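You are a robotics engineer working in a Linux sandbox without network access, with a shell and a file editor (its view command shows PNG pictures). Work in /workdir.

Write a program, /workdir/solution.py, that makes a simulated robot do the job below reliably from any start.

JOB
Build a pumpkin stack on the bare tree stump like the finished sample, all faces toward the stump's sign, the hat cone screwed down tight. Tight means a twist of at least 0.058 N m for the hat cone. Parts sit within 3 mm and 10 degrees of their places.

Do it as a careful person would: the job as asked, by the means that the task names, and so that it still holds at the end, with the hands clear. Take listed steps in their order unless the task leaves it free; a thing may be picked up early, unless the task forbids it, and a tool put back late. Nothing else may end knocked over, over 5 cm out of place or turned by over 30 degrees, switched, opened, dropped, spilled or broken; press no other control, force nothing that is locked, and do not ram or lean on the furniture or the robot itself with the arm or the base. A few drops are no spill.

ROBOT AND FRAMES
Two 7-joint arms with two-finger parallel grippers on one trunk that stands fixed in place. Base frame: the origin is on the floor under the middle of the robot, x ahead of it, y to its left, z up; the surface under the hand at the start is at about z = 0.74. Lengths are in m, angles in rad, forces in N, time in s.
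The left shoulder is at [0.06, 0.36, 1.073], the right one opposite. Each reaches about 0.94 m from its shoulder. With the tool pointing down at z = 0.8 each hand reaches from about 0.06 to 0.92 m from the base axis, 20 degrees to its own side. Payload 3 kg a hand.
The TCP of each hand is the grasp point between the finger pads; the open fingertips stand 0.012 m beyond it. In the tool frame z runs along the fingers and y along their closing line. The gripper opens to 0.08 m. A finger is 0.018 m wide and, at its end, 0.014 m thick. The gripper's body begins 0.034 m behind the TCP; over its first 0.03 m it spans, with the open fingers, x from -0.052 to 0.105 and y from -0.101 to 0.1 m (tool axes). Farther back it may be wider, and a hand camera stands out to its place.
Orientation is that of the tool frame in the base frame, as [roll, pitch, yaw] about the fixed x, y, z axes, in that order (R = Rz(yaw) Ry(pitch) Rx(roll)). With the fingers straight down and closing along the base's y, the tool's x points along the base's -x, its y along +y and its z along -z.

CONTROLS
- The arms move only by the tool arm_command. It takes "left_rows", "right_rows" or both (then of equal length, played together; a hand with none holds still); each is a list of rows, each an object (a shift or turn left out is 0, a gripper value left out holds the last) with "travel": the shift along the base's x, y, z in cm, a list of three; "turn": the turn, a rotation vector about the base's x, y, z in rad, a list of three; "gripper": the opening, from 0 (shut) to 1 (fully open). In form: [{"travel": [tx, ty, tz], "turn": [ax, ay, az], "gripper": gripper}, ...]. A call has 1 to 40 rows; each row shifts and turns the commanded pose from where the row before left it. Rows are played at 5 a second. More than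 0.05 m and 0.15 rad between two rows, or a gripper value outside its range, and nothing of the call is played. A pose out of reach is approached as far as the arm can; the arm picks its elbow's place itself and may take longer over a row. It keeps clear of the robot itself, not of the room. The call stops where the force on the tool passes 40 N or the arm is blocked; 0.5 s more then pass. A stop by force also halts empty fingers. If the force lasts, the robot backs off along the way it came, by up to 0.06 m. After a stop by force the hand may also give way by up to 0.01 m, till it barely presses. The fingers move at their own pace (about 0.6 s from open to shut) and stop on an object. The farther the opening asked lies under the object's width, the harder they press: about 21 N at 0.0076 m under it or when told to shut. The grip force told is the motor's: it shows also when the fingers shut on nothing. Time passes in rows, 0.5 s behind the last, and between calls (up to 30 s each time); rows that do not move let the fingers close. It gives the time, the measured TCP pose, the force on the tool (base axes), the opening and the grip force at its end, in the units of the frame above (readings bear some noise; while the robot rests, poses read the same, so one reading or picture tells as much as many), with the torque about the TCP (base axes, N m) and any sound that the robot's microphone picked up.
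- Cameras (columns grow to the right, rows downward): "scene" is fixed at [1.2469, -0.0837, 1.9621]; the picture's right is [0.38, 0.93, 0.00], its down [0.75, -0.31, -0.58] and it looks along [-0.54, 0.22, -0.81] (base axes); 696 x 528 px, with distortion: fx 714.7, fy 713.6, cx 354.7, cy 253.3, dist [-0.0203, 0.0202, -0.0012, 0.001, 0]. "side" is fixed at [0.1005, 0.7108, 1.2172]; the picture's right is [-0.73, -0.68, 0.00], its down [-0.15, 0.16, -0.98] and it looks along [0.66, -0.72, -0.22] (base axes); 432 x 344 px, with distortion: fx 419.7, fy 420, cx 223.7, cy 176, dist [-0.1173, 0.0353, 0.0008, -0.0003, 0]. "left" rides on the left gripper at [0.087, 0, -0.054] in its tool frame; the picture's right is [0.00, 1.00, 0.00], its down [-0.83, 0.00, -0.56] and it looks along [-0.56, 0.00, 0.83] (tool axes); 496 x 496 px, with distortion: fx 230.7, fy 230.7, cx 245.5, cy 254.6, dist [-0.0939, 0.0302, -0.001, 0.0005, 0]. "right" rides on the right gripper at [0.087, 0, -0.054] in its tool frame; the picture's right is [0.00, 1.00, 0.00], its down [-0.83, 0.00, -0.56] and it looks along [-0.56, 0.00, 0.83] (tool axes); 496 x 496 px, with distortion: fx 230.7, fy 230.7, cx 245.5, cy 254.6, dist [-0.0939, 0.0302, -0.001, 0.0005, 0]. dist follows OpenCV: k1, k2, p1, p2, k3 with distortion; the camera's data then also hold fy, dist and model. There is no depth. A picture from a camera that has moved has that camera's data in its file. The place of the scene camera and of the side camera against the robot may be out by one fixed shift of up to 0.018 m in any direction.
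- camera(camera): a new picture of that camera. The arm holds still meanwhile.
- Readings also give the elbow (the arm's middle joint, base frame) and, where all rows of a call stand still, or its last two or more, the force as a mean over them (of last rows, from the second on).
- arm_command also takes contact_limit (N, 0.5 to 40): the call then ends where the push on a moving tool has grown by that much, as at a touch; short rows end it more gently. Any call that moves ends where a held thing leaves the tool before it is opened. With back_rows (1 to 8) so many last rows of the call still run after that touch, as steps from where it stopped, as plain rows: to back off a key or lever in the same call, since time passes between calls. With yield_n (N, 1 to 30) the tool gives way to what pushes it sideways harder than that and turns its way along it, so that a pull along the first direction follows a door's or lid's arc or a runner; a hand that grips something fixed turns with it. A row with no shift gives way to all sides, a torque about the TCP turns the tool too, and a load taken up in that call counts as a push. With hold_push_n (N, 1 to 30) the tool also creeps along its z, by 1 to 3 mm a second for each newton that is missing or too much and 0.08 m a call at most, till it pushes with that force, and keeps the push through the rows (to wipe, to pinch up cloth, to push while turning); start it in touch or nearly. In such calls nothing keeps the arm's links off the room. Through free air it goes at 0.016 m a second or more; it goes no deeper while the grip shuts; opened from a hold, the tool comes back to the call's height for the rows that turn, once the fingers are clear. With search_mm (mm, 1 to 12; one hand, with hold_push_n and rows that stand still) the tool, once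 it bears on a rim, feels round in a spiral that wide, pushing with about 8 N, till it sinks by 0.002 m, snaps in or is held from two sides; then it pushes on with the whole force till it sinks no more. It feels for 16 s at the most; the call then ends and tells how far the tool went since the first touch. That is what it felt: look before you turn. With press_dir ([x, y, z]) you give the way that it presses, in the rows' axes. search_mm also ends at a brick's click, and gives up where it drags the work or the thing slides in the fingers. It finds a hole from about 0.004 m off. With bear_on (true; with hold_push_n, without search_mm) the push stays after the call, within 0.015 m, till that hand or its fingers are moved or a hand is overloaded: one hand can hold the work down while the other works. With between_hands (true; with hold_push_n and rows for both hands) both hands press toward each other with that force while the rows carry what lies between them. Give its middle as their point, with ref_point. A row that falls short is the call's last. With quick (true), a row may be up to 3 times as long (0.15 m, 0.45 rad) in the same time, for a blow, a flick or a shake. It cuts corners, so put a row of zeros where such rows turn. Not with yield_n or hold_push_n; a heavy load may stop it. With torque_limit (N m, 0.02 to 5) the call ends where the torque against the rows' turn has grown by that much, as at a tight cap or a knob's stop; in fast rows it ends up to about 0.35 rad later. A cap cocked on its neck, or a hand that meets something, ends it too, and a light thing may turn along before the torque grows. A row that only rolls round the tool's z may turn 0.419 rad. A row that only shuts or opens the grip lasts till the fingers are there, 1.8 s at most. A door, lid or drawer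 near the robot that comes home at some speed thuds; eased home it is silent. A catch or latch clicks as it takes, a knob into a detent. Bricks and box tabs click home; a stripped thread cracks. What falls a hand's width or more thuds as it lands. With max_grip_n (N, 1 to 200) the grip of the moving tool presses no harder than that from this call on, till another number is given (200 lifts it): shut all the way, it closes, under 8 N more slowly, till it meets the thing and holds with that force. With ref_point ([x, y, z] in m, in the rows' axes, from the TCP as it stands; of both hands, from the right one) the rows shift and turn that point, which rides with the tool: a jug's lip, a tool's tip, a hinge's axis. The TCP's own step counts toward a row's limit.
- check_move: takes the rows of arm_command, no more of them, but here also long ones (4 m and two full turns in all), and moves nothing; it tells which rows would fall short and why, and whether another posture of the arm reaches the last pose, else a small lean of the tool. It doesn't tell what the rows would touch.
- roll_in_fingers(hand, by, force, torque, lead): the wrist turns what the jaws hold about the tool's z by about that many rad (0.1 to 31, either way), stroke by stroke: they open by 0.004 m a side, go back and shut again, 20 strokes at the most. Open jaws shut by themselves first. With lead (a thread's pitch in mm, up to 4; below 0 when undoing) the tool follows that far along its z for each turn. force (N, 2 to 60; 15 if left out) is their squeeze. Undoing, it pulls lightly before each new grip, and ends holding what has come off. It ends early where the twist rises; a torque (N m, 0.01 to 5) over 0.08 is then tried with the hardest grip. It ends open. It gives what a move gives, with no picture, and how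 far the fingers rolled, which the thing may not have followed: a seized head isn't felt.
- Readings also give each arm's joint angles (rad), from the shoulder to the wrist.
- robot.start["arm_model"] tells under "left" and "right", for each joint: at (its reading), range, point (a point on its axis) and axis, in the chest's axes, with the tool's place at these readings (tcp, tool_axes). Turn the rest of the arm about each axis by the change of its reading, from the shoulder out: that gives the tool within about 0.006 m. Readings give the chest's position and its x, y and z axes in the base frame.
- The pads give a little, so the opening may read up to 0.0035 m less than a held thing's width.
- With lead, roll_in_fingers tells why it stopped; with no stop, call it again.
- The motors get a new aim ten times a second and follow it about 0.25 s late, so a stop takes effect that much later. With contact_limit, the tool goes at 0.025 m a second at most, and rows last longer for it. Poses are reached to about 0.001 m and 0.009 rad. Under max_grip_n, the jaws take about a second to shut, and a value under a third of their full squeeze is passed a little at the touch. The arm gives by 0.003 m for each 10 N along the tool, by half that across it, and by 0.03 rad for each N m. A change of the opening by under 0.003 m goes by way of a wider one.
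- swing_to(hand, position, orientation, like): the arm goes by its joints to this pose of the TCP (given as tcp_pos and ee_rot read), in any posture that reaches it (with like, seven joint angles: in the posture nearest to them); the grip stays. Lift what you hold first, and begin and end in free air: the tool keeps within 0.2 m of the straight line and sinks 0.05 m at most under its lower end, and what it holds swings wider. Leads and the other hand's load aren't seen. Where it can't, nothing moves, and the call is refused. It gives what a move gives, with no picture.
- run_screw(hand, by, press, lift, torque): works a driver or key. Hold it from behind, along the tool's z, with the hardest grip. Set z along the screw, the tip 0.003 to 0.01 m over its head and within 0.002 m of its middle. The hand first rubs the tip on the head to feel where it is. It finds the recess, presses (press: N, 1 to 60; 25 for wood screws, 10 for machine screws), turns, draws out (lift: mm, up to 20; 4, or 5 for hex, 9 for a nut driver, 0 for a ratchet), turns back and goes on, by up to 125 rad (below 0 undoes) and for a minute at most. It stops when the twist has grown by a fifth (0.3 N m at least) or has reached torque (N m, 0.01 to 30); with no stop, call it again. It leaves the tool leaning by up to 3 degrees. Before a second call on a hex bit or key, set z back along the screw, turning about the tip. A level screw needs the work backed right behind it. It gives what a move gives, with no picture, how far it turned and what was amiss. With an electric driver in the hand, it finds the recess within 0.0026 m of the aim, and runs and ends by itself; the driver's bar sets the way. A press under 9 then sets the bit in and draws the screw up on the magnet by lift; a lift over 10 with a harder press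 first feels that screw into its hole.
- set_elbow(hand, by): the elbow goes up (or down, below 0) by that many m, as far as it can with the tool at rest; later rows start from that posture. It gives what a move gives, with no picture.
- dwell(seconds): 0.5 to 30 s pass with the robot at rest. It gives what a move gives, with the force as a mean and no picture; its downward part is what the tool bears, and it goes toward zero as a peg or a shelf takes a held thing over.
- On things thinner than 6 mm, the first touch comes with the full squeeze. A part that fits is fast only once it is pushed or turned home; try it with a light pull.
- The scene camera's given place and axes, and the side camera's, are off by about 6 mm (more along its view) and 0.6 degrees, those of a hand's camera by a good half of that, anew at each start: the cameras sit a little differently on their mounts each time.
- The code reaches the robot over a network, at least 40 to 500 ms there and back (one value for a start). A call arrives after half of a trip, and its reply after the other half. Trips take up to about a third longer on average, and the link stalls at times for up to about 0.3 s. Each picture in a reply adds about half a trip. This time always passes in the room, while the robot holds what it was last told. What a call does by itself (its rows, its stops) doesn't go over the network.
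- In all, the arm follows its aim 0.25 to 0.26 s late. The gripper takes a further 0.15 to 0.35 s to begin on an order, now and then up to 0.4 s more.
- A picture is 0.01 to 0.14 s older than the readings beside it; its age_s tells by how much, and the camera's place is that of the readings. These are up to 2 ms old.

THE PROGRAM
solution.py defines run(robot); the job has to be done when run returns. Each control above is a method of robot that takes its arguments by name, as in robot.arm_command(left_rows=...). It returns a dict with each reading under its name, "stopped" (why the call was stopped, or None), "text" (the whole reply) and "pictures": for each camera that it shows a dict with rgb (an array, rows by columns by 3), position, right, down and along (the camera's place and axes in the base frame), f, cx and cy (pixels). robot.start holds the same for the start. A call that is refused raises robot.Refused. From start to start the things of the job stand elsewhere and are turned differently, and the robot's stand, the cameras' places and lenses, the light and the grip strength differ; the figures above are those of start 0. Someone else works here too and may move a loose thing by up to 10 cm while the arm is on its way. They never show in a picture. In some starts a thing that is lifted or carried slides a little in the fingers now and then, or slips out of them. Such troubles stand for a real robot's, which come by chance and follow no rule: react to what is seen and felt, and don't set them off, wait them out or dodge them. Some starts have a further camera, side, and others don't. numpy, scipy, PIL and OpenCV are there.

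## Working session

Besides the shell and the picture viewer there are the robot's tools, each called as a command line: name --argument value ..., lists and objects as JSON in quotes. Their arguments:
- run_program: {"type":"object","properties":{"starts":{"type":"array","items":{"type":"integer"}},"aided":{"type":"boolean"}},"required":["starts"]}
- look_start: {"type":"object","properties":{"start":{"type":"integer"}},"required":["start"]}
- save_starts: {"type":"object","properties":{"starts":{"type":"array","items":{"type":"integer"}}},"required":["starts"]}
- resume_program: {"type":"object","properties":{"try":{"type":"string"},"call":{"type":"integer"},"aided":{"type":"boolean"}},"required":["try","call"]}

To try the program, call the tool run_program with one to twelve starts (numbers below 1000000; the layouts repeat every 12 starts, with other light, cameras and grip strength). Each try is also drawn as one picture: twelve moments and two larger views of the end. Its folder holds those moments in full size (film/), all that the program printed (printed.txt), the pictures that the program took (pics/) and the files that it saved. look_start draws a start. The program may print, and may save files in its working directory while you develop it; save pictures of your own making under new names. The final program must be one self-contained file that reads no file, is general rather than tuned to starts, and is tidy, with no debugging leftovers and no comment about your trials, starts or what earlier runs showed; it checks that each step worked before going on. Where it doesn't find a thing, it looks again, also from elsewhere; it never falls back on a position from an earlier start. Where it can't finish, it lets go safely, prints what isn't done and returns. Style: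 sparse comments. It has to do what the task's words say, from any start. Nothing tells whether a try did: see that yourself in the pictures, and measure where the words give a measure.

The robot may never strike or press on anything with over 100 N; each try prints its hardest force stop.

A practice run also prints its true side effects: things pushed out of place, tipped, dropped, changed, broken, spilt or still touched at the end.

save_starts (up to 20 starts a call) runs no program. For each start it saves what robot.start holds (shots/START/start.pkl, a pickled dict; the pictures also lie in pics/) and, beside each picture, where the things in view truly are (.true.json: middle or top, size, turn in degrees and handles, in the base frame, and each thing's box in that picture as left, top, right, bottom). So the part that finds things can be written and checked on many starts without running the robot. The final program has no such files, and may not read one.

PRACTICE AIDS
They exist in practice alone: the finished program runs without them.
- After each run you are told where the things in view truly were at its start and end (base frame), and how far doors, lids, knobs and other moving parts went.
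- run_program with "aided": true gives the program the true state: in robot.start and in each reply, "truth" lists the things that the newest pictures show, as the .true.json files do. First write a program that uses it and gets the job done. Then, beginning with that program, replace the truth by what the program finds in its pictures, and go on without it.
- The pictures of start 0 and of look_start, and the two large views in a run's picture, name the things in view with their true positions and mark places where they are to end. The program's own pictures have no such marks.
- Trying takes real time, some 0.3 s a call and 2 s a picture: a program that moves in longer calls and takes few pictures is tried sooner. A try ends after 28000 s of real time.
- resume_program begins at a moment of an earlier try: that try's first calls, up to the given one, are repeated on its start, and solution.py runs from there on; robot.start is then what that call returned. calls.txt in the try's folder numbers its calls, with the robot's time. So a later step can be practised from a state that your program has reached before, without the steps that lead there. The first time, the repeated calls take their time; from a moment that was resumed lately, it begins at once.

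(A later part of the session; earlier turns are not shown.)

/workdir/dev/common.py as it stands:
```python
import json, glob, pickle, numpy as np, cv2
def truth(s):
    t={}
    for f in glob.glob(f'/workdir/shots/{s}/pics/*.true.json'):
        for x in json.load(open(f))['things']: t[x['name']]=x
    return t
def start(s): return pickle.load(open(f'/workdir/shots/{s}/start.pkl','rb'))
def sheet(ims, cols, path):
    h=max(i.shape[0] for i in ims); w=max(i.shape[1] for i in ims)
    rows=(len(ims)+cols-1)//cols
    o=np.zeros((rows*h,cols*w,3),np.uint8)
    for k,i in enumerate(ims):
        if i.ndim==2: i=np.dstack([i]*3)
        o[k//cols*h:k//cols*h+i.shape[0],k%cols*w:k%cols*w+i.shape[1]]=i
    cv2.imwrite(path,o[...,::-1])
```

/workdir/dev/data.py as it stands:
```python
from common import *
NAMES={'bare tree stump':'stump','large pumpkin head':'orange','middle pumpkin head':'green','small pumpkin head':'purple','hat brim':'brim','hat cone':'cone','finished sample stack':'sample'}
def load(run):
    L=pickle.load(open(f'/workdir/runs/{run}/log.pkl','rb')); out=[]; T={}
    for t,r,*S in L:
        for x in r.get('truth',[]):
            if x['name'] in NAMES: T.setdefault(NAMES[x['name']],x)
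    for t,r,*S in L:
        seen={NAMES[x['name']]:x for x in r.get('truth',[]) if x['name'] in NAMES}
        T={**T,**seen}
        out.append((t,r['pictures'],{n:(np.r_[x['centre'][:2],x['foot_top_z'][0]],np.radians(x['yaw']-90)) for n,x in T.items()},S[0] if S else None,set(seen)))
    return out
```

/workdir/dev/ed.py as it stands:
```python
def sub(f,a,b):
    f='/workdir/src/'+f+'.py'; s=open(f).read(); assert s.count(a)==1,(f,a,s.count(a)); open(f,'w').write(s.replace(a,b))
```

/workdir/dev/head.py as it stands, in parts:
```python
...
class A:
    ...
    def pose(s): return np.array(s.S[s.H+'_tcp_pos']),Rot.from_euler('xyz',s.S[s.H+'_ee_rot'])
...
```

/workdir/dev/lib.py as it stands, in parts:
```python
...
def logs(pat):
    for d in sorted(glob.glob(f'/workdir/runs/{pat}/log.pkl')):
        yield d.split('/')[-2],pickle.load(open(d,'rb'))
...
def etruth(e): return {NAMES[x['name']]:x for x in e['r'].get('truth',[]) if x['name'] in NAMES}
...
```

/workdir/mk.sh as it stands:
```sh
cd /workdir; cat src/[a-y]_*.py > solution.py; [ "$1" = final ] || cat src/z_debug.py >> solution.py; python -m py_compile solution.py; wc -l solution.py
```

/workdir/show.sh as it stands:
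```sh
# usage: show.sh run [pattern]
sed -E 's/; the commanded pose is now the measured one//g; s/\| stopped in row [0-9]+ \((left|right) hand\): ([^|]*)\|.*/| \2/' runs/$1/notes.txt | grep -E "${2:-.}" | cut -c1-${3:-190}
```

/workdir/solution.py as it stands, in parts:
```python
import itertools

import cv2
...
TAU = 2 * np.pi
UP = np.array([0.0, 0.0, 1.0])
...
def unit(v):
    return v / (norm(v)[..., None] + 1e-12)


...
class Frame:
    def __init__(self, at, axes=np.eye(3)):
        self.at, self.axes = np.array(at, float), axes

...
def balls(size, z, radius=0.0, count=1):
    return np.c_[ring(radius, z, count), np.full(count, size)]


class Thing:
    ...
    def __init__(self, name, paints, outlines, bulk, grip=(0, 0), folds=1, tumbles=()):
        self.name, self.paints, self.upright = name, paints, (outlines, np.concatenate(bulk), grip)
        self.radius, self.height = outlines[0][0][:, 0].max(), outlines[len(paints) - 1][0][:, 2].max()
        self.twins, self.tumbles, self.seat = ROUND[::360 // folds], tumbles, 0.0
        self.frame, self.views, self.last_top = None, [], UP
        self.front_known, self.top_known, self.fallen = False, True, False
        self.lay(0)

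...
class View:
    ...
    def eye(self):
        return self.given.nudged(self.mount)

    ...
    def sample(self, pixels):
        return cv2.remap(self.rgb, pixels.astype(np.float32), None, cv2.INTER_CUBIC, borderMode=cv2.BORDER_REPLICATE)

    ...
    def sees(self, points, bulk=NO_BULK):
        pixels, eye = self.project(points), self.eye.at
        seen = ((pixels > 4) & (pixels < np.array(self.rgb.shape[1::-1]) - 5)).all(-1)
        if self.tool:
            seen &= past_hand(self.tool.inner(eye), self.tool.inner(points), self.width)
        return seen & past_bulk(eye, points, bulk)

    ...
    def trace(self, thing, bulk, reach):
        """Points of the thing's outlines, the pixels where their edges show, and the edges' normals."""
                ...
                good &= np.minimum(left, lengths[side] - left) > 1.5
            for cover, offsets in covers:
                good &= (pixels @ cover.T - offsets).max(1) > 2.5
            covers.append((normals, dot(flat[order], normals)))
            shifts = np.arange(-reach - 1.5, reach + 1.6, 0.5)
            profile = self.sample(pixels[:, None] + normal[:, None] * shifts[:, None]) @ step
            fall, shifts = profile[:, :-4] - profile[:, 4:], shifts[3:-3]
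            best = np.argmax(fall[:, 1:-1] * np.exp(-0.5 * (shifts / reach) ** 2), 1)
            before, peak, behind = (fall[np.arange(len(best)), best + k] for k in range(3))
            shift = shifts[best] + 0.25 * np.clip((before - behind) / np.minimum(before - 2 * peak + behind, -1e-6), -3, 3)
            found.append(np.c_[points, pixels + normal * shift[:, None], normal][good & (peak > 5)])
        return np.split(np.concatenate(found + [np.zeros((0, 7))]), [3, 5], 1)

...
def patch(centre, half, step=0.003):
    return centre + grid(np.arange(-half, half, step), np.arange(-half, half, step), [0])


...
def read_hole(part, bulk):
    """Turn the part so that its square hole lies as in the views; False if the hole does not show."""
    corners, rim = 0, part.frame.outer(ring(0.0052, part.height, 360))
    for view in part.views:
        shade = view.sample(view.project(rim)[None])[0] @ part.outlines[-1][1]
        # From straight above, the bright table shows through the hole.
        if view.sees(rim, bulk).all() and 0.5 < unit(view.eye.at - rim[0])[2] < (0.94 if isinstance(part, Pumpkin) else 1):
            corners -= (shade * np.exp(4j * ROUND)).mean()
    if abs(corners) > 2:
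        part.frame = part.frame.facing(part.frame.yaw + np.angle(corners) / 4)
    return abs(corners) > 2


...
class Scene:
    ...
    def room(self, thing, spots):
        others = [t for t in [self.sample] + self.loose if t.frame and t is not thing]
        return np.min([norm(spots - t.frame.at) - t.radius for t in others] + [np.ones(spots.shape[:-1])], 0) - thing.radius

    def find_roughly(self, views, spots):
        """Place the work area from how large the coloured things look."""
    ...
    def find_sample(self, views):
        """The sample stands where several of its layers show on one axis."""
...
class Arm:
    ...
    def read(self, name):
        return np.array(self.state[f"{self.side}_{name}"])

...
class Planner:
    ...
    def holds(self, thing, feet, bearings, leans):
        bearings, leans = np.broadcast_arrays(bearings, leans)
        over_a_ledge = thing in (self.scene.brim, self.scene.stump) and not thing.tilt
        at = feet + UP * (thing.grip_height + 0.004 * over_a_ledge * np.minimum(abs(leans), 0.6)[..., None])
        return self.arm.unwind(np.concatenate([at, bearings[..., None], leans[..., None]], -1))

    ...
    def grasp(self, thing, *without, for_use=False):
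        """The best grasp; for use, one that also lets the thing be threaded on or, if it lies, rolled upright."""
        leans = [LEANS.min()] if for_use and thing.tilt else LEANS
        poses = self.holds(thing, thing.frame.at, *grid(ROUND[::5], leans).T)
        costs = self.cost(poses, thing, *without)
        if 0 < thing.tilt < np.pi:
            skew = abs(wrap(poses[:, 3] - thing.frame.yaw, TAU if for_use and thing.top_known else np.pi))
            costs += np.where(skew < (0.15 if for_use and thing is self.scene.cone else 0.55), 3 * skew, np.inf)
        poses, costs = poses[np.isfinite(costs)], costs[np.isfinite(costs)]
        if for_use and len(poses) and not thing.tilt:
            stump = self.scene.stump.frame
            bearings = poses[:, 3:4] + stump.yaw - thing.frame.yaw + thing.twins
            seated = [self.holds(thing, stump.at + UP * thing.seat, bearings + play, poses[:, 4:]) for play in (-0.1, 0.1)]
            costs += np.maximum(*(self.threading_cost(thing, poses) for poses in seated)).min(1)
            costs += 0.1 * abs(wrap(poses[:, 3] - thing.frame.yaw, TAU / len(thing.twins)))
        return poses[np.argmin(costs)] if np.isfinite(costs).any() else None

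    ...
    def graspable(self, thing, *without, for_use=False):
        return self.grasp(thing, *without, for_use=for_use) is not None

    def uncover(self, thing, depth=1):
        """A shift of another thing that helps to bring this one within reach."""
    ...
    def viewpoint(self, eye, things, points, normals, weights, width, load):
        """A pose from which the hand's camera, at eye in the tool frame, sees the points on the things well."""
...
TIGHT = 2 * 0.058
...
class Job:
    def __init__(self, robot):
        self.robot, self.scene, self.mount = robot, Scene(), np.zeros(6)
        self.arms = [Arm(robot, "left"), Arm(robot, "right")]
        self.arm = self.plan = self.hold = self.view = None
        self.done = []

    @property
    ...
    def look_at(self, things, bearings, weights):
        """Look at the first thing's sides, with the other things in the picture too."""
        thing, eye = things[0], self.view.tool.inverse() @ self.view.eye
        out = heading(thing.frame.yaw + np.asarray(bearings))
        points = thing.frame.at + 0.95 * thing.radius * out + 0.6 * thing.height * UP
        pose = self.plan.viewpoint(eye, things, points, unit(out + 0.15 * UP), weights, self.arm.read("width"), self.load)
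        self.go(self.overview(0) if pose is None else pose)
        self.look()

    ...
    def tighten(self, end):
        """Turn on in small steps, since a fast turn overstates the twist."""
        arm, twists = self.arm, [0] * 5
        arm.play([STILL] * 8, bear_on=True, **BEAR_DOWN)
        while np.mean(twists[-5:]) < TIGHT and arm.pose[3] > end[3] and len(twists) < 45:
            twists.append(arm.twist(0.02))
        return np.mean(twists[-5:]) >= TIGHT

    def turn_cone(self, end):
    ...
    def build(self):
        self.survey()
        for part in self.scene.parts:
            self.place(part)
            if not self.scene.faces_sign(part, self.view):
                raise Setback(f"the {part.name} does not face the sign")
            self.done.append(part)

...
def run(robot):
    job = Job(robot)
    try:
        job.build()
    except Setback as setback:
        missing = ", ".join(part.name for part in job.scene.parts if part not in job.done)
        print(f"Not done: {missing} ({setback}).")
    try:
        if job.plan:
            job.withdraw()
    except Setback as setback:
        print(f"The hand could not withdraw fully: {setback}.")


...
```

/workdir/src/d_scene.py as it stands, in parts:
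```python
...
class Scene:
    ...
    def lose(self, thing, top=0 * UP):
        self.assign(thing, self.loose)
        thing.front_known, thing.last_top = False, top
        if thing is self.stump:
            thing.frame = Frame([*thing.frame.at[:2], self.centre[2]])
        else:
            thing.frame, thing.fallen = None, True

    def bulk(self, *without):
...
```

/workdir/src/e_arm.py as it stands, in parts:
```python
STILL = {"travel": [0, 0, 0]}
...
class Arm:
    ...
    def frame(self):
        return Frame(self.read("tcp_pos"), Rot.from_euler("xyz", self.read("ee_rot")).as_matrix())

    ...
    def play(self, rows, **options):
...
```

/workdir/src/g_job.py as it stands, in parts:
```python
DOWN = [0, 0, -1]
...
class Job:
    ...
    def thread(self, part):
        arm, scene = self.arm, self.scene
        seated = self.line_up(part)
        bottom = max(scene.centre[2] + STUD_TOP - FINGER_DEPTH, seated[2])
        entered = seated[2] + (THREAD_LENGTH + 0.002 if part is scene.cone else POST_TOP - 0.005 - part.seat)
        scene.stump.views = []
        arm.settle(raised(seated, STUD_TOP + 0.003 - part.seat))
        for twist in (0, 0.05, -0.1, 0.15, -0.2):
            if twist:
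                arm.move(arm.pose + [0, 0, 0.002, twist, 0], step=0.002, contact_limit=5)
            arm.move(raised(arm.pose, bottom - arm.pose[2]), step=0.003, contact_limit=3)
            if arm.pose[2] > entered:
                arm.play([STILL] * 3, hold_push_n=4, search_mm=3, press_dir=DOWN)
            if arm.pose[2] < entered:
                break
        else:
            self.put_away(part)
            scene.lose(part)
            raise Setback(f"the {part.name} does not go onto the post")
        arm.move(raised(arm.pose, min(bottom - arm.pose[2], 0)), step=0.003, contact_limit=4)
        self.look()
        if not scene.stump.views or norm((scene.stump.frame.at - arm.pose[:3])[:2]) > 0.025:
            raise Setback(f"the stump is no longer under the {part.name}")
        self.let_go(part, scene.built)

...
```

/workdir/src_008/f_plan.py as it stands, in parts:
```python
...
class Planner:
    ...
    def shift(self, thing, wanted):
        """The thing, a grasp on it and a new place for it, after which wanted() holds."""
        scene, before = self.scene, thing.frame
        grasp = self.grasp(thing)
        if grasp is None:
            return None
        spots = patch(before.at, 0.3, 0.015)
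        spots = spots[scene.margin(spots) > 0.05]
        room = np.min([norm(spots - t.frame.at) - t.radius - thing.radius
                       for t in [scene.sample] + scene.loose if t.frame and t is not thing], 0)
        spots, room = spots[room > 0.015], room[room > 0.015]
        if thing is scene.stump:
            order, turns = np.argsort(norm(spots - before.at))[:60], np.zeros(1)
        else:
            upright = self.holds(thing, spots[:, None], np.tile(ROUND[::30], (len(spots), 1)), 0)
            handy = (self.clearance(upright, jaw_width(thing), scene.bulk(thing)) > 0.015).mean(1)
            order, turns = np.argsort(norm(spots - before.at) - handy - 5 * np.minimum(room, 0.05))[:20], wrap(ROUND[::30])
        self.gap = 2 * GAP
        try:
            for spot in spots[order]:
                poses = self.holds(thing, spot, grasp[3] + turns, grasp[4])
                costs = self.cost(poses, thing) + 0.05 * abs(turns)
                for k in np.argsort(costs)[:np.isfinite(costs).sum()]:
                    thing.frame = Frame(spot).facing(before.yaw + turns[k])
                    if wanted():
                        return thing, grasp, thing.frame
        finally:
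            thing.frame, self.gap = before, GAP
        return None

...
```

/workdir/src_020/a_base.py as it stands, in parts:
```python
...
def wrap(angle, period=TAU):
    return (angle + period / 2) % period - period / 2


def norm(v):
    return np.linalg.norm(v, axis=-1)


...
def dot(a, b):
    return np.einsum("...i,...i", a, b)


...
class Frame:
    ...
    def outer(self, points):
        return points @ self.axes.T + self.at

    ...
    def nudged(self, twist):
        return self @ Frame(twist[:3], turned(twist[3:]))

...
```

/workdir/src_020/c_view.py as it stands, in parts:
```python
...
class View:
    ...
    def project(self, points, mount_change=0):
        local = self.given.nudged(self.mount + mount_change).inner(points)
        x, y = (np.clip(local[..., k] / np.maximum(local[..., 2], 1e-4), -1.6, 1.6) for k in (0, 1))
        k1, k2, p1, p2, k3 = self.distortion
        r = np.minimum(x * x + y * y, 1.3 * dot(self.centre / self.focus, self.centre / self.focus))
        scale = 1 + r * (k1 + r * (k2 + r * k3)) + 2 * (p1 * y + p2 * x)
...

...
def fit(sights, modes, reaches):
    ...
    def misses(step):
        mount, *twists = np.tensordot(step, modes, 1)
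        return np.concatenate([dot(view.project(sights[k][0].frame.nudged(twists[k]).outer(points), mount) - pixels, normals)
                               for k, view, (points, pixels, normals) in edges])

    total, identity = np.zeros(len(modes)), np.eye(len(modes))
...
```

```bash
cd /workdir; for s in 55 54 10; do echo == $s; bash show.sh 022_start$s "place|pick|roll_up|SETBACK|set_down|  R |tilt [1-9]|/[1-9][0-9]+ " 120 | awk '{k=$3" "$4; if (k==last && $4=="err") {pend=$0} else {if (pend) print pend; pend=""; print}; last=k}' | sed -E 's/ +/ /g' | head -75; done
```

```text
== 55
[8 20s] place orange pumpkin
[16 52s] pick orange pumpkin [0.5652 0.2661 0.9023 0. 0. ]
[42 119s] pick green pumpkin [ 0.7761 0.1009 0.8997 0.8727 -0.4 ]
[53 149s] roll_upright green pumpkin
[57 161s] R green tilt 72 0.9045 0.0462
[61 175s] green err [-0.1 -1.6 -6.4] yaw 13.4 tilt 66/66 True True v1
[65 190s] green err [ 0. -1.4 -6.4] yaw 13.2 tilt 66/66 True True v3
[65 190s] pick green pumpkin [ 0.748 0.0606 0.9051 0.9418 -0.4 ]
[70 210s] green err [ 0.4 -0.9 -6.4] yaw 6.1 tilt 66/66 True True v5
[75 221s] roll_upright green pumpkin
[79 234s] R green tilt 132 0.904 0.0479
[83 247s] green err [-2.1 1.8 0.8] yaw -30.8 tilt 114/180 True True v1
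[91 282s] green err [ 0.4 -1.1 0.8] yaw -78.0 tilt 180/180 True True v5
[91 282s] pick green pumpkin [ 0.7494 0.0539 0.8983 1.3971 -0.14 ]
[96 299s] green err [ 0.3 -0.7 0.8] yaw -78.0 tilt 180/180 True True v7
[101 311s] roll_upright green pumpkin
[105 323s] R green tilt 124 0.9048 0.0466
[109 336s] place green pumpkin
[111 340s] green err [ 1.4 -1.8 0.8] yaw 91.0 tilt 0/180 False v1
[120 375s] green err [ 0.4 -1. 0.8] yaw -58.0 tilt 180/180 True True v5
[120 375s] pick green pumpkin [ 0.7624 0.11 0.8983 0.7854 -0.4 ]
[125 391s] green err [ 0.4 -0.6 0.8] yaw -58.0 tilt 180/180 True True v7
[130 403s] roll_upright green pumpkin
[131 408s] SETBACK the fingers have lost their hold
[134 417s] green err [-0.2 -3.8 0.4] yaw 85.8 tilt 0/180 False v1
[142 447s] green err [-0.7 -3. 0.4] yaw -57.0 tilt 180/180 True True v5
[142 447s] pick green pumpkin [ 0.7603 0.107 0.8979 0.6981 -0.4 ]
[148 466s] green err [-0.5 -2.8 0.4] yaw -57.0 tilt 180/180 True True v7
[153 479s] roll_upright green pumpkin
[157 492s] R green tilt 109 0.9049 0.0461
[161 505s] green err [-0.1 -1.6 -6.8] yaw 176.4 tilt 114/115 True True v1
[165 519s] green err [ 0.4 -1. -6.8] yaw 174.7 tilt 114/115 True True v3
[165 519s] pick green pumpkin [0.7364 0.072 0.9047 1.309 0.28 ]
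[170 538s] green err [ 0.5 -0.9 -6.8] yaw 170.8 tilt 114/115 True True v5
[175 551s] set_down green pumpkin [0.8114 0.132 0.8802]
[178 561s] look [0.78 0.14 1.13 4.52 0.28] green err [ 0.3 0.4 -6.5] yaw 165.7 tilt 114/115 True True v0 w 0.0471 hol
[182 575s] R green tilt 115 0.9048 0.0471
[186 587s] green err [ 3.9 -3.9 -7.7] yaw -91.7 tilt 0/115 False v1
[190 602s] green err [ 0.6 -1.1 -7.7] yaw -172.6 tilt 114/115 True True v3
[190 602s] pick green pumpkin [ 0.8026 0.1319 0.9048 4.4506 -0.4 ]
[195 619s] green err [ 0.8 -0.6 -7.7] yaw -175.6 tilt 114/115 True True v5
[200 631s] roll_upright green pumpkin
[204 645s] R green tilt 44 0.9042 0.0473
[216 689s] pick green pumpkin [0.7695 0.1358 0.8993 2.0071 0.14 ]
[242 776s] place purple pumpkin
[242 776s] pick purple pumpkin [ 0.7536 0.2093 0.8979 -0.1745 -0.14 ]
[268 850s] pick hat brim [ 0.8301 0.2705 0.8995 2.7925 -0.14 ]
[279 882s] roll_upright hat brim
[281 892s] look [0.63 0.25 1.13 5.15 0.85] brim err [-0.3 0.2 -0.4] yaw 28.3 tilt 86/56 True True v0 w 0.0287 hold [0
[287 913s] R brim tilt 124 0.9017 0.0293
[291 926s] place hat brim
[293 929s] brim err [ 0.1 -1.3 0.3] yaw 13.0 tilt 180/180 True True v1
[297 943s] brim err [-0.3 -1.6 0.3] yaw 13.0 tilt 180/180 True True v3
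[297 943s] pick hat brim [ 0.6177 0.2804 0.8978 1.0472 -0.4 ]
[303 964s] brim err [ 0.3 -1.1 0.3] yaw 13.0 tilt 180/180 True True v5
[308 975s] roll_upright hat brim
[314 995s] R brim tilt 41 0.8989 0.0548
[325 1032s] pick hat brim [0.625 0.3195 0.899 3.4034 0. ]
[350 1100s] place hat cone
[350 1100s] pick stump [0.6468 0.155 1.0405 0. 0. ]
[359 1121s] set_down stump [0.6318 0.155 0.8805]
[366 1138s] pick hat cone [ 0.9181 0.2485 0.8985 3.4034 -0.4 ]
== 54
[12 32s] pick orange pumpkin [ 0.8357 0.2279 0.9028 1.309 -0.4 ]
[22 54s] roll_upright orange pumpkin
[26 65s] R orange tilt 72 0.9102 0.054
[30 77s] orange err [-0.5 0.9 -6.7] yaw 174.2 tilt 66/66 True True v1
[34 86s] orange err [-0.5 0.3 -6.7] yaw 176.3 tilt 66/66 True True v3
[34 86s] pick orange pumpkin [ 0.7945 0.2343 0.91 1.7678 -0.4 ]
[38 101s] orange err [-0.7 0.4 -6.7] yaw 170.3 tilt 66/66 True True v5
[43 110s] roll_upright orange pumpkin
[47 122s] R orange tilt 136 0.9099 0.0551
[51 134s] place orange pumpkin
[57 149s] orange err [ 0.6 -0.3 0.7] yaw -89.9 tilt 0/180 False v2
[61 161s] orange err [-0.4 -0.4 0.7] yaw 116.0 tilt 180/180 True True v4
[61 161s] pick orange pumpkin [ 0.7866 0.1986 0.9007 1.5708 -0.4 ]
[66 178s] orange err [-0.4 -0.1 0.7] yaw 116.0 tilt 180/180 True True v6
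[71 189s] roll_upright orange pumpkin
[75 200s] R orange tilt 109 0.9089 0.0544
[79 211s] orange err [-0.6 0. -7.9] yaw 132.2 tilt 114/114 True True v1
[83 221s] orange err [-0.7 0.5 -7.9] yaw 132.8 tilt 114/114 True True v3
[83 221s] pick orange pumpkin [ 0.8203 0.2325 0.9089 2.2689 -0.4 ]
[87 236s] orange err [-0.5 0.8 -7.9] yaw 130.3 tilt 114/114 True True v5
[92 246s] roll_upright orange pumpkin
[96 259s] R orange tilt 43 0.9088 0.0545
[104 281s] pick orange pumpkin [0.78 0.2015 0.9021 4.4506 0. ]
[130 341s] place green pumpkin
[130 341s] pick green pumpkin [0.6666 0.3692 0.8993 2.618 0. ]
[156 399s] place purple pumpkin
[156 399s] pick purple pumpkin [0.7028 0.2682 0.8978 4.7997 0. ]
[181 456s] place hat brim
[181 456s] pick hat brim [0.7812 0.1125 0.8989 3.4034 0. ]
[187 473s] SETBACK the hat brim is not where it was
[194 492s] pick hat brim [0.8418 0.1436 0.8995 0.1745 0.14 ]
[220 552s] pick hat cone [ 0.9209 0.3014 0.8985 3.5779 -0.4 ]
[230 577s] roll_upright hat cone
[232 586s] look [0.68 0.21 1.13 3.83 0.85] cone err [0.1 0.2 0.3] yaw 3.9 tilt 86/71 True True v0 w 0.0282 hold [ 0.00
[236 600s] R cone tilt 71 0.8999 0.0282
[240 609s] place hat cone
[242 613s] cone err [-16.5 -11.2 15.4] yaw -3.8 tilt 109/109 True True v1
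[246 624s] cone err [-16.8 -11.7 15.4] yaw -3.5 tilt 109/109 True True v3
[246 624s] pick hat cone [ 0.7182 0.2043 0.8979 0.6109 -0.4 ]
[251 641s] cone err [-15.9 -11. 15.4] yaw -11.0 tilt 0/109 True v1
[251 641s] SETBACK the hat cone lies otherwise than it seemed
[254 650s] cone err [-15.2 -11.1 15.9] yaw -3.1 tilt 109/109 True True v2
[254 650s] pick hat cone [ 0.7198 0.2049 0.8984 0.6981 -0.4 ]
[260 668s] cone err [-15.7 -13.1 15.9] yaw -11.0 tilt 0/109 True v1
[260 668s] SETBACK the hat cone lies otherwise than it seemed
[263 677s] cone err [-12.8 -9.5 15.8] yaw -11.0 tilt 0/109 True v2
[263 677s] pick hat cone [ 0.7222 0.2065 0.8988 0.5236 -0.14 ]
[269 696s] cone err [-9.8 -7.8 15.8] yaw 10.4 tilt 109/109 True True v1
[269 696s] SETBACK the hat cone lies otherwise than it seemed
[272 709s] cone err [-11.8 -9.1 15.9] yaw -11.0 tilt 0/109 True v1
[276 721s] cone err [-16.8 -11.3 15.9] yaw -2.8 tilt 109/109 True True v3
[276 721s] pick hat cone [ 0.7182 0.2047 0.8984 0.6981 -0.4 ]
[282 739s] cone err [-15.9 -11.3 15.9] yaw -3.2 tilt 109/109 True True v5
[287 748s] roll_upright hat cone
[291 764s] R cone tilt 38 0.8949 0.0277
[299 789s] pick hat cone [0.6926 0.3759 0.8988 3.6652 0. ]
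== 10
[8 20s] place orange pumpkin
[16 48s] pick orange pumpkin [ 0.5686 -0.2183 0.9022 3.7525 0. ]
[42 119s] pick green pumpkin [ 0.655 -0.3196 0.8993 5.1487 -0.28 ]
[53 145s] roll_upright green pumpkin
[55 153s] look [ 0.61 -0.2 1.13 5.15 0.85] green err [ 0. -0.2 -0.2] yaw -40.8 tilt 86/64 True True v0 w 0.046 ho
[59 166s] R green tilt 64 0.9049 0.046
[63 179s] green err [ 0.2 0.1 -6.8] yaw 7.9 tilt 66/66 True True v1
[67 190s] green err [ 0.4 -0.2 -6.8] yaw 8.4 tilt 66/66 True True v3
[67 190s] pick green pumpkin [ 0.6174 -0.2012 0.9046 5.1512 0. ]
[72 207s] green err [ 0.5 -0.3 -6.8] yaw 15.1 tilt 66/66 True True v5
[77 218s] roll_upright green pumpkin
[81 229s] R green tilt 115 0.9052 0.0462
[85 242s] place green pumpkin
[87 245s] green err [ 0. 0.2 -7. ] yaw -3.8 tilt 66/115 True False v1
[103 298s] green err [ 0.5 -0.1 -7. ] yaw 160.6 tilt 66/115 True False v9
[103 298s] pick green pumpkin [ 0.6195 -0.2021 0.9055 2.0944 -0.4 ]
[109 318s] green err [ 0.6 -0.1 -7. ] yaw 160.9 tilt 66/115 True False v11
[114 330s] roll_upright green pumpkin
[119 347s] R green tilt 42 0.9045 0.0465
[131 386s] pick green pumpkin [ 0.5669 -0.1764 0.8999 3.2289 0. ]
[157 461s] place purple pumpkin
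[157 461s] pick purple pumpkin [ 0.4607 -0.2254 0.8985 1.6581 0. ]
[185 544s] place hat brim
[188 556s] pick hat brim [ 0.6749 -0.4371 0.8995 1.4835 0. ]
[215 640s] pick hat cone [ 0.6585 -0.2529 0.899 2.8798 -0.14 ]
[225 668s] roll_upright hat cone
[229 682s] R cone tilt 57 0.9021 0.0276
[233 693s] place hat cone
[238 708s] cone err [-12.2 -14.4 16.1] yaw -2.8 tilt 109/109 True True v1
[242 723s] cone err [-12.7 -14. 16.1] yaw -3.0 tilt 109/109 True True v3
[242 723s] pick hat cone [ 0.5453 -0.21 0.8986 3.927 0. ]
[247 739s] cone err [-12.6 -14.3 16.1] yaw -2.9 tilt 109/109 True True v5
[252 749s] set_down hat cone [ 0.5453 -0.18 0.8811]
[256 755s] R cone tilt 109 0.8982 0.0281
[260 765s] cone err [-14.1 -13.2 16.3] yaw -2.6 tilt 109/109 True True v1
[264 777s] cone err [-15. -12.3 16.3] yaw -3.5 tilt 109/109 True True v3
[264 777s] pick hat cone [ 0.543 -0.1813 0.8988 6.9813 -0.4 ]
[269 796s] cone err [-14.3 -12.1 16.3] yaw -3.2 tilt 109/109 True True v5
[274 807s] roll_upright hat cone
[278 822s] R cone tilt 37 0.8948 0.0278
[289 856s] pick hat cone [ 0.5377 -0.1928 0.8993 2.0944 0. ]
```

```bash
cd /workdir/dev; cat > t26.py <<'E'
from lib import *
import sys
for name,L in logs(sys.argv[1]):
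    last=None; out=[]
    for e in L:
        x=etruth(e).get('stump')
        if x:
            c=np.array(x['centre'])
            if last is not None and (abs(wrap(x['yaw']-last[1],360))>2 or norm(c-last[0])>0.003): out.append((last[2],e['n'],round(wrap(x['yaw']-last[1],360)),round(norm(c-last[0])*1e3),e.get('held'),len(e.get('built',[]))))
            last=c,x['yaw'],e['n']
    print(name,out)
E
python t26.py '02[02]*'; cd ..; bash show.sh 022_start54 | tail -42 | cut -c1-170
```

```text
020_start48 [(10, 11, 3, 51, None, 0), (46, 47, 0, 12, None, 0), (47, 48, 0, 86, None, 0), (48, 49, 0, 12, None, 0), (127, 128, 3, 1, None, 0)]
020_start49 [(65, 66, 0, 4, None, 0)]
020_start50 []
020_start51 []
020_start52 [(201, 202, 3, 0, None, 0)]
020_start53 []
020_start54 []
020_start55 []
020_start56 []
020_start57 [(143, 144, 0, 11, None, 0), (144, 145, 0, 32, None, 0), (145, 146, 0, 13, None, 0)]
020_start58 [(213, 214, 4, 0, None, 0)]
020_start59 [(10, 11, 1, 94, None, 0), (215, 216, 4, 1, None, 0)]
022_start1 [(181, 182, 0, 11, None, 0), (182, 183, 0, 15, None, 0), (183, 184, 0, 11, None, 0)]
022_start10 [(178, 179, 3, 1, None, 0), (307, 308, 16, 3, None, 0)]
022_start51 []
022_start54 [(317, 318, 20, 4, None, 0)]
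022_start55 [(359, 360, 0, 12, None, 0), (360, 361, 0, 16, None, 0), (361, 362, 0, 11, None, 0)]
022_start9 [(185, 186, 0, 12, None, 0), (186, 187, 0, 33, None, 0), (187, 188, 0, 12, None, 0)]
[304 804s]      cone err [-1.4 -0.1  0.8] yaw 7.0 tilt 0/0 True  v5
[304 804s]     cal [-1.4  1.2  2.1 -0.5 -1.4  0.6] [0.7676 0.2735 0.8809]
[308 811s]      settle True [-0.9  0.4 -0.3 -4.   0. ]
[309 813s] thread hat cone
[309 813s]      stump err [-0.6 -0.1  0.9] yaw -0.3 tilt 0/0 True  v22
[312 824s]   look [0.63 0.16 1.08 3.5  0.  ] cone err [-1.3 -0.7  0.9] yaw 6.8 tilt 0/0 True  v0 w 0.0273 hold [-0.0005 -0.0001  0.0181] 
[312 824s]      in_hand [ 0.5  0.2 -1. ] [-0.  -0.2  0.1] cone err [-1.8 -0.7  1.9] yaw 6.7 tilt 0/0 True  v0
[312 824s]      stump err [-0.5 -0.   0.9] yaw -0.3 tilt 0/0 True  v23
[316 829s]      settle True [-0.1  0.7  0.6  1.4 -1. ]
[317 830s]   call {'contact_limit': 3} z 1.0556 F [-1.2, -0.7, -0.6] M 0.01 | the force on the tool changed by as much as was asked; the commanded pose now lies on the ro
[318 849s]   call {'hold_push_n': 4, 'search_mm': 3} z 1.0493 F [0.4, 1.4, 2.2] M 0.02 | None |  []
[319 850s]   call {'contact_limit': 4} z 1.0492 F [-0.1, 0.0, 1.5] M -0.02 | the force on the tool changed by as much as was asked; the commanded pose now lies on the row
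[320 850s]   look [0.62 0.16 1.05 3.5  0.  ] cone err [-1.2 -0.   0.1] yaw 9.9 tilt 0/1 True  v0 w 0.0272 hold [-0.0005 -0.0001  0.0181] s
[322 854s] let_go
[322 854s] inspect hat cone 0.0075
[324 858s]   look [ 0.45  0.24  1.23  3.42 -0.35] 
[324 858s]      stump err [-0.6  0.7  0.9] yaw -0.1 tilt 0/0 True  v2
[324 858s]      seat cone 3.7 paint 0.85
[324 858s] screw
[328 867s]   look [ 0.63  0.16  1.1   4.63 -0.  ] 
[328 867s]      stump err [-0.7  0.6  0.9] yaw -0.2 tilt 0/0 True  v3
[332 873s]      settle True [ 0.4 -0.   0.   0.1 -3. ]
[334 883s]   call {'torque_limit': 0.116, 'hold_push_n': 12} z 1.0494 F [0.3, 0.2, 11.4] M -0.01 | None |  []
[335 884s]   call {'torque_limit': 0.116, 'hold_push_n': 12} z 1.0494 F [-0.4, 0.1, 11.7] M -0.01 | None |  []
[343 901s]      settle True [-0.2 -0.2  0.5  0.1  0. ]
[345 911s]   call {'torque_limit': 0.116, 'hold_push_n': 12} z 1.0486 F [0.5, -0.5, 13.4] M 0.01 | None |  []
[346 912s]   call {'torque_limit': 0.116, 'hold_push_n': 12} z 1.0486 F [-0.5, -0.3, 10.6] M 0.01 | None |  []
[354 929s]      settle True [-0.2  0.1  0.7  0.1  0. ]
[356 939s]   call {'torque_limit': 0.116, 'hold_push_n': 12} z 1.0477 F [-3.1, 0.6, 10.5] M -0.03 | None |  []
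[357 940s]   call {'torque_limit': 0.116, 'hold_push_n': 12} z 1.0477 F [-2.3, 0.8, 12.3] M 0.01 | None |  []
[365 956s]      settle True [-0.5 -0.  -0.2 -2.9 -2. ]
[367 967s]   call {'torque_limit': 0.116, 'hold_push_n': 12} z 1.0467 F [1.0, -0.7, 12.5] M 0.0 | None |  []
[368 968s]   call {'torque_limit': 0.116, 'hold_push_n': 12} z 1.0467 F [1.0, -0.5, 12.5] M 0.01 | None |  []
[376 984s]      settle True [ 0.1 -0.3  0.2  0.1 -7. ]
[378 993s]   call {'torque_limit': 0.116, 'hold_push_n': 12} z 1.0462 F [-0.1, 0.2, 0.6] M -0.07 | the torque grew by the amount asked 
[378 993s] tighten [ 0.6253  0.1626  1.0505 -0.6109  0.    ]
[379 995s]   call {'bear_on': True, 'hold_push_n': 12} z 1.0462 F [-2.9, 0.4, 11.8] M 0.02 | None |  []
2 10 14 10 11 9 7 13 23 [390 1008s] inspect hat cone
[392 1014s]   look [ 0.52  0.1   1.21  2.71 -0.18] s
[392 1014s]      stump err [-1.8  0.9  0.9] yaw -0.1 tilt 0/0 True  v1
[392 1014s]      seat cone 1.3 paint 0.85
[392 1014s] withdraw
```

```bash
cd /workdir/dev; cat > e4.py <<'E'
from ed import *
sub('g_job','''            if arm.pose[2] > entered:
                arm.play([STILL] * 3, hold_push_n=4, search_mm=3, press_dir=DOWN)
''','''            for feeling in ({}, {"search_mm": 3}):
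                if arm.pose[2] > entered:
                    arm.play([STILL] * 5, hold_push_n=4, press_dir=DOWN, **feeling)
''')
sub('d_scene','''        if thing is self.stump:
            thing.frame = Frame([*thing.frame.at[:2], self.centre[2]])
        else:
            thing.frame, thing.fallen = None, True
''','''        if thing is not self.stump:
            thing.frame, thing.fallen = None, True
        elif thing.frame:
            thing.frame = Frame([*thing.frame.at[:2], self.centre[2]])
''')
sub('c_view','''        return np.concatenate([dot(view.project(sights[k][0].frame.nudged(twists[k]).outer(points), mount) - pixels, normals)
                               for k, view, (points, pixels, normals) in edges])
''','''        frames = [thing.frame.nudged(twist) for (thing, _, _), twist in zip(sights, twists)]
        return np.concatenate([dot(view.project(frames[k].outer(points), mount) - pixels, normals)
                               for k, view, (points, pixels, normals) in edges] + [[]])
''')
E
python e4.py; cd ..; bash mk.sh final; awk 'length>120{print FILENAME":"FNR": "$0}' src/[a-y]_*.py
```

```text
1432 solution.py
src/b_things.py:72:         super().__init__(f"{paint} pumpkin", [paint], outlines, [balls(radius, height / 2)], grip, tumbles=(1.15, TAU / 4))
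src/b_things.py:87:         halves = [ndimage.grey_closing(half, (1, width), mode="wrap") for half, width in zip(np.split(paint, 2), (71, 41))]
src/c_view.py:109:             shift = shifts[best] + 0.25 * np.clip((before - behind) / np.minimum(before - 2 * peak + behind, -1e-6), -3, 3)
src/c_view.py:144:         edges = [(k, view, view.trace(thing, bulk, reach)) for k, (thing, views, bulk) in enumerate(sights) for view in views]
src/d_scene.py:44:         misses = [dot(view.project(pumpkin.frame.outer(points)) - pixels, normals) for view, points, pixels, normals in traces]
src/d_scene.py:65:         if view.sees(rim, bulk).all() and 0.5 < unit(view.eye.at - rim[0])[2] < (0.94 if isinstance(part, Pumpkin) else 1):
src/d_scene.py:144:         return np.min([norm(spots - t.frame.at) - t.radius for t in others] + [np.ones(spots.shape[:-1])], 0) - thing.radius
src/f_plan.py:117:             seated = [self.holds(thing, stump.at + UP * thing.seat, bearings + play, poses[:, 4:]) for play in (-0.1, 0.1)]
src/f_plan.py:141:         """The thing, a grasp on it and a new place for it, after which wanted() holds, if possible with room to spare."""
src/f_plan.py:160:                 plan = self.shift(first, lambda: self.graspable(thing, *rest)) or depth and self.uncover(first, depth - 1)
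src/g_job.py:71:             if scene.find_roughly(views[-2:], patch(scene.centre, 0.33)) and len(views) > 2 and scene.find_sample(views):
src/g_job.py:101:         pose = self.plan.viewpoint(eye, things, points, unit(out + 0.15 * UP), weights, self.arm.read("width"), self.load)
```

```bash
cd /workdir/dev; cat > e5.py <<'E'
from ed import *
sub('a_base','import itertools\n','''"""Stack the pumpkins and the hat on the bare stump, faces toward its sign, and screw the cone tight."""

import itertools
''')
sub('b_things','''        super().__init__(f"{paint} pumpkin", [paint], outlines, [balls(radius, height / 2)], grip, tumbles=(1.15, TAU / 4))
''','''        bulk = [balls(radius, height / 2)]
        super().__init__(f"{paint} pumpkin", [paint], outlines, bulk, grip, tumbles=(1.15, TAU / 4))
''')
sub('b_things','''        halves = [ndimage.grey_closing(half, (1, width), mode="wrap") for half, width in zip(np.split(paint, 2), (71, 41))]
        return 2 * (1 - (paint + 2) / (np.concatenate(halves) + 2))
''','''        blank = [ndimage.grey_closing(half, (1, width), mode="wrap")
                 for half, width in zip(np.split(paint, 2), (71, 41))]
        return 2 * (1 - (paint + 2) / (np.concatenate(blank) + 2))
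''')
sub('c_view','''            before, peak, behind = (fall[np.arange(len(best)), best + k] for k in range(3))
            shift = shifts[best] + 0.25 * np.clip((before - behind) / np.minimum(before - 2 * peak + behind, -1e-6), -3, 3)
            found.append(np.c_[points, pixels + normal * shift[:, None], normal][good & (peak > 5)])
''','''            before, steepest, behind = (fall[np.arange(len(best)), best + k] for k in range(3))
            bend = np.minimum(before - 2 * steepest + behind, -1e-6)
            shift = shifts[best] + 0.25 * np.clip((before - behind) / bend, -3, 3)
            found.append(np.c_[points, pixels + normal * shift[:, None], normal][good & (steepest > 5)])
''')
sub('c_view','''        edges = [(k, view, view.trace(thing, bulk, reach)) for k, (thing, views, bulk) in enumerate(sights) for view in views]
''','''        edges = [(k, view, view.trace(thing, bulk, reach))
                 for k, (thing, views, bulk) in enumerate(sights) for view in views]
''')
sub('d_scene','''        misses = [dot(view.project(pumpkin.frame.outer(points)) - pixels, normals) for view, points, pixels, normals in traces]
''','''        misses = [dot(view.project(pumpkin.frame.outer(points)) - pixels, normals)
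                  for view, points, pixels, normals in traces]
''')
sub('d_scene','''    for view in part.views:
        shade = view.sample(view.project(rim)[None])[0] @ part.outlines[-1][1]
        # From straight above, the bright table shows through the hole.
        if view.sees(rim, bulk).all() and 0.5 < unit(view.eye.at - rim[0])[2] < (0.94 if isinstance(part, Pumpkin) else 1):
''','''    # From straight above, the bright table shows through a pumpkin's hole.
    steepest = 0.94 if isinstance(part, Pumpkin) else 1
    for view in part.views:
        shade = view.sample(view.project(rim)[None])[0] @ part.outlines[-1][1]
        if view.sees(rim, bulk).all() and 0.5 < unit(view.eye.at - rim[0])[2] < steepest:
''')
sub('d_scene','''        others = [t for t in [self.sample] + self.loose if t.frame and t is not thing]
        return np.min([norm(spots - t.frame.at) - t.radius for t in others] + [np.ones(spots.shape[:-1])], 0) - thing.radius
''','''        gaps = [norm(spots - t.frame.at) - t.radius for t in [self.sample] + self.loose if t.frame and t is not thing]
        return np.min(gaps + [np.ones(spots.shape[:-1])], 0) - thing.radius
''')
sub('f_plan','''            bearings = poses[:, 3:4] + stump.yaw - thing.frame.yaw + thing.twins
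            seated = [self.holds(thing, stump.at + UP * thing.seat, bearings + play, poses[:, 4:]) for play in (-0.1, 0.1)]
''','''            seat, bearings = stump.at + UP * thing.seat, poses[:, 3:4] + stump.yaw - thing.frame.yaw + thing.twins
            seated = [self.holds(thing, seat, bearings + play, poses[:, 4:]) for play in (-0.1, 0.1)]
''')
sub('f_plan','''"""The thing, a grasp on it and a new place for it, after which wanted() holds, if possible with room to spare."""''','''"""The thing, a grasp on it and a new place for it, after which wanted() holds."""''')
sub('f_plan','''                plan = self.shift(first, lambda: self.graspable(thing, *rest)) or depth and self.uncover(first, depth - 1)
                if plan:
''','''                plan = self.shift(first, lambda: self.graspable(thing, *rest))
                if not plan and depth:
                    plan = self.uncover(first, depth - 1)
                if plan:
''')
sub('g_job','''            if scene.find_roughly(views[-2:], patch(scene.centre, 0.33)) and len(views) > 2 and scene.find_sample(views):
''','''            parts_seen = scene.find_roughly(views[-2:], patch(scene.centre, 0.33))
            if parts_seen and len(views) > 2 and scene.find_sample(views):
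''')
sub('g_job','''        points = thing.frame.at + 0.95 * thing.radius * out + 0.6 * thing.height * UP
        pose = self.plan.viewpoint(eye, things, points, unit(out + 0.15 * UP), weights, self.arm.read("width"), self.load)
''','''        points, normals = thing.frame.at + 0.95 * thing.radius * out + 0.6 * thing.height * UP, unit(out + 0.15 * UP)
        pose = self.plan.viewpoint(eye, things, points, normals, weights, self.arm.read("width"), self.load)
''')
sub('g_job','''        self.done = []
''','''        self.done, self.twist = [], 0.0
''')
sub('g_job','''        return np.mean(twists[-5:]) >= TIGHT
''','''        self.twist = np.mean(twists[-5:])
        return self.twist >= TIGHT
''')
sub('g_job','''        job.build()
''','''        job.build()
        print(f"The stack is built; the hat cone held against a twist of {job.twist:.2f} N m.")
''')
E
python e5.py; cd ..; bash mk.sh final; awk 'length>120' solution.py; cp -r src src_023; python -c "import pycodestyle" 2>&1 | tail -1
```

```text
1445 solution.py
ModuleNotFoundError: No module named 'pycodestyle'
```

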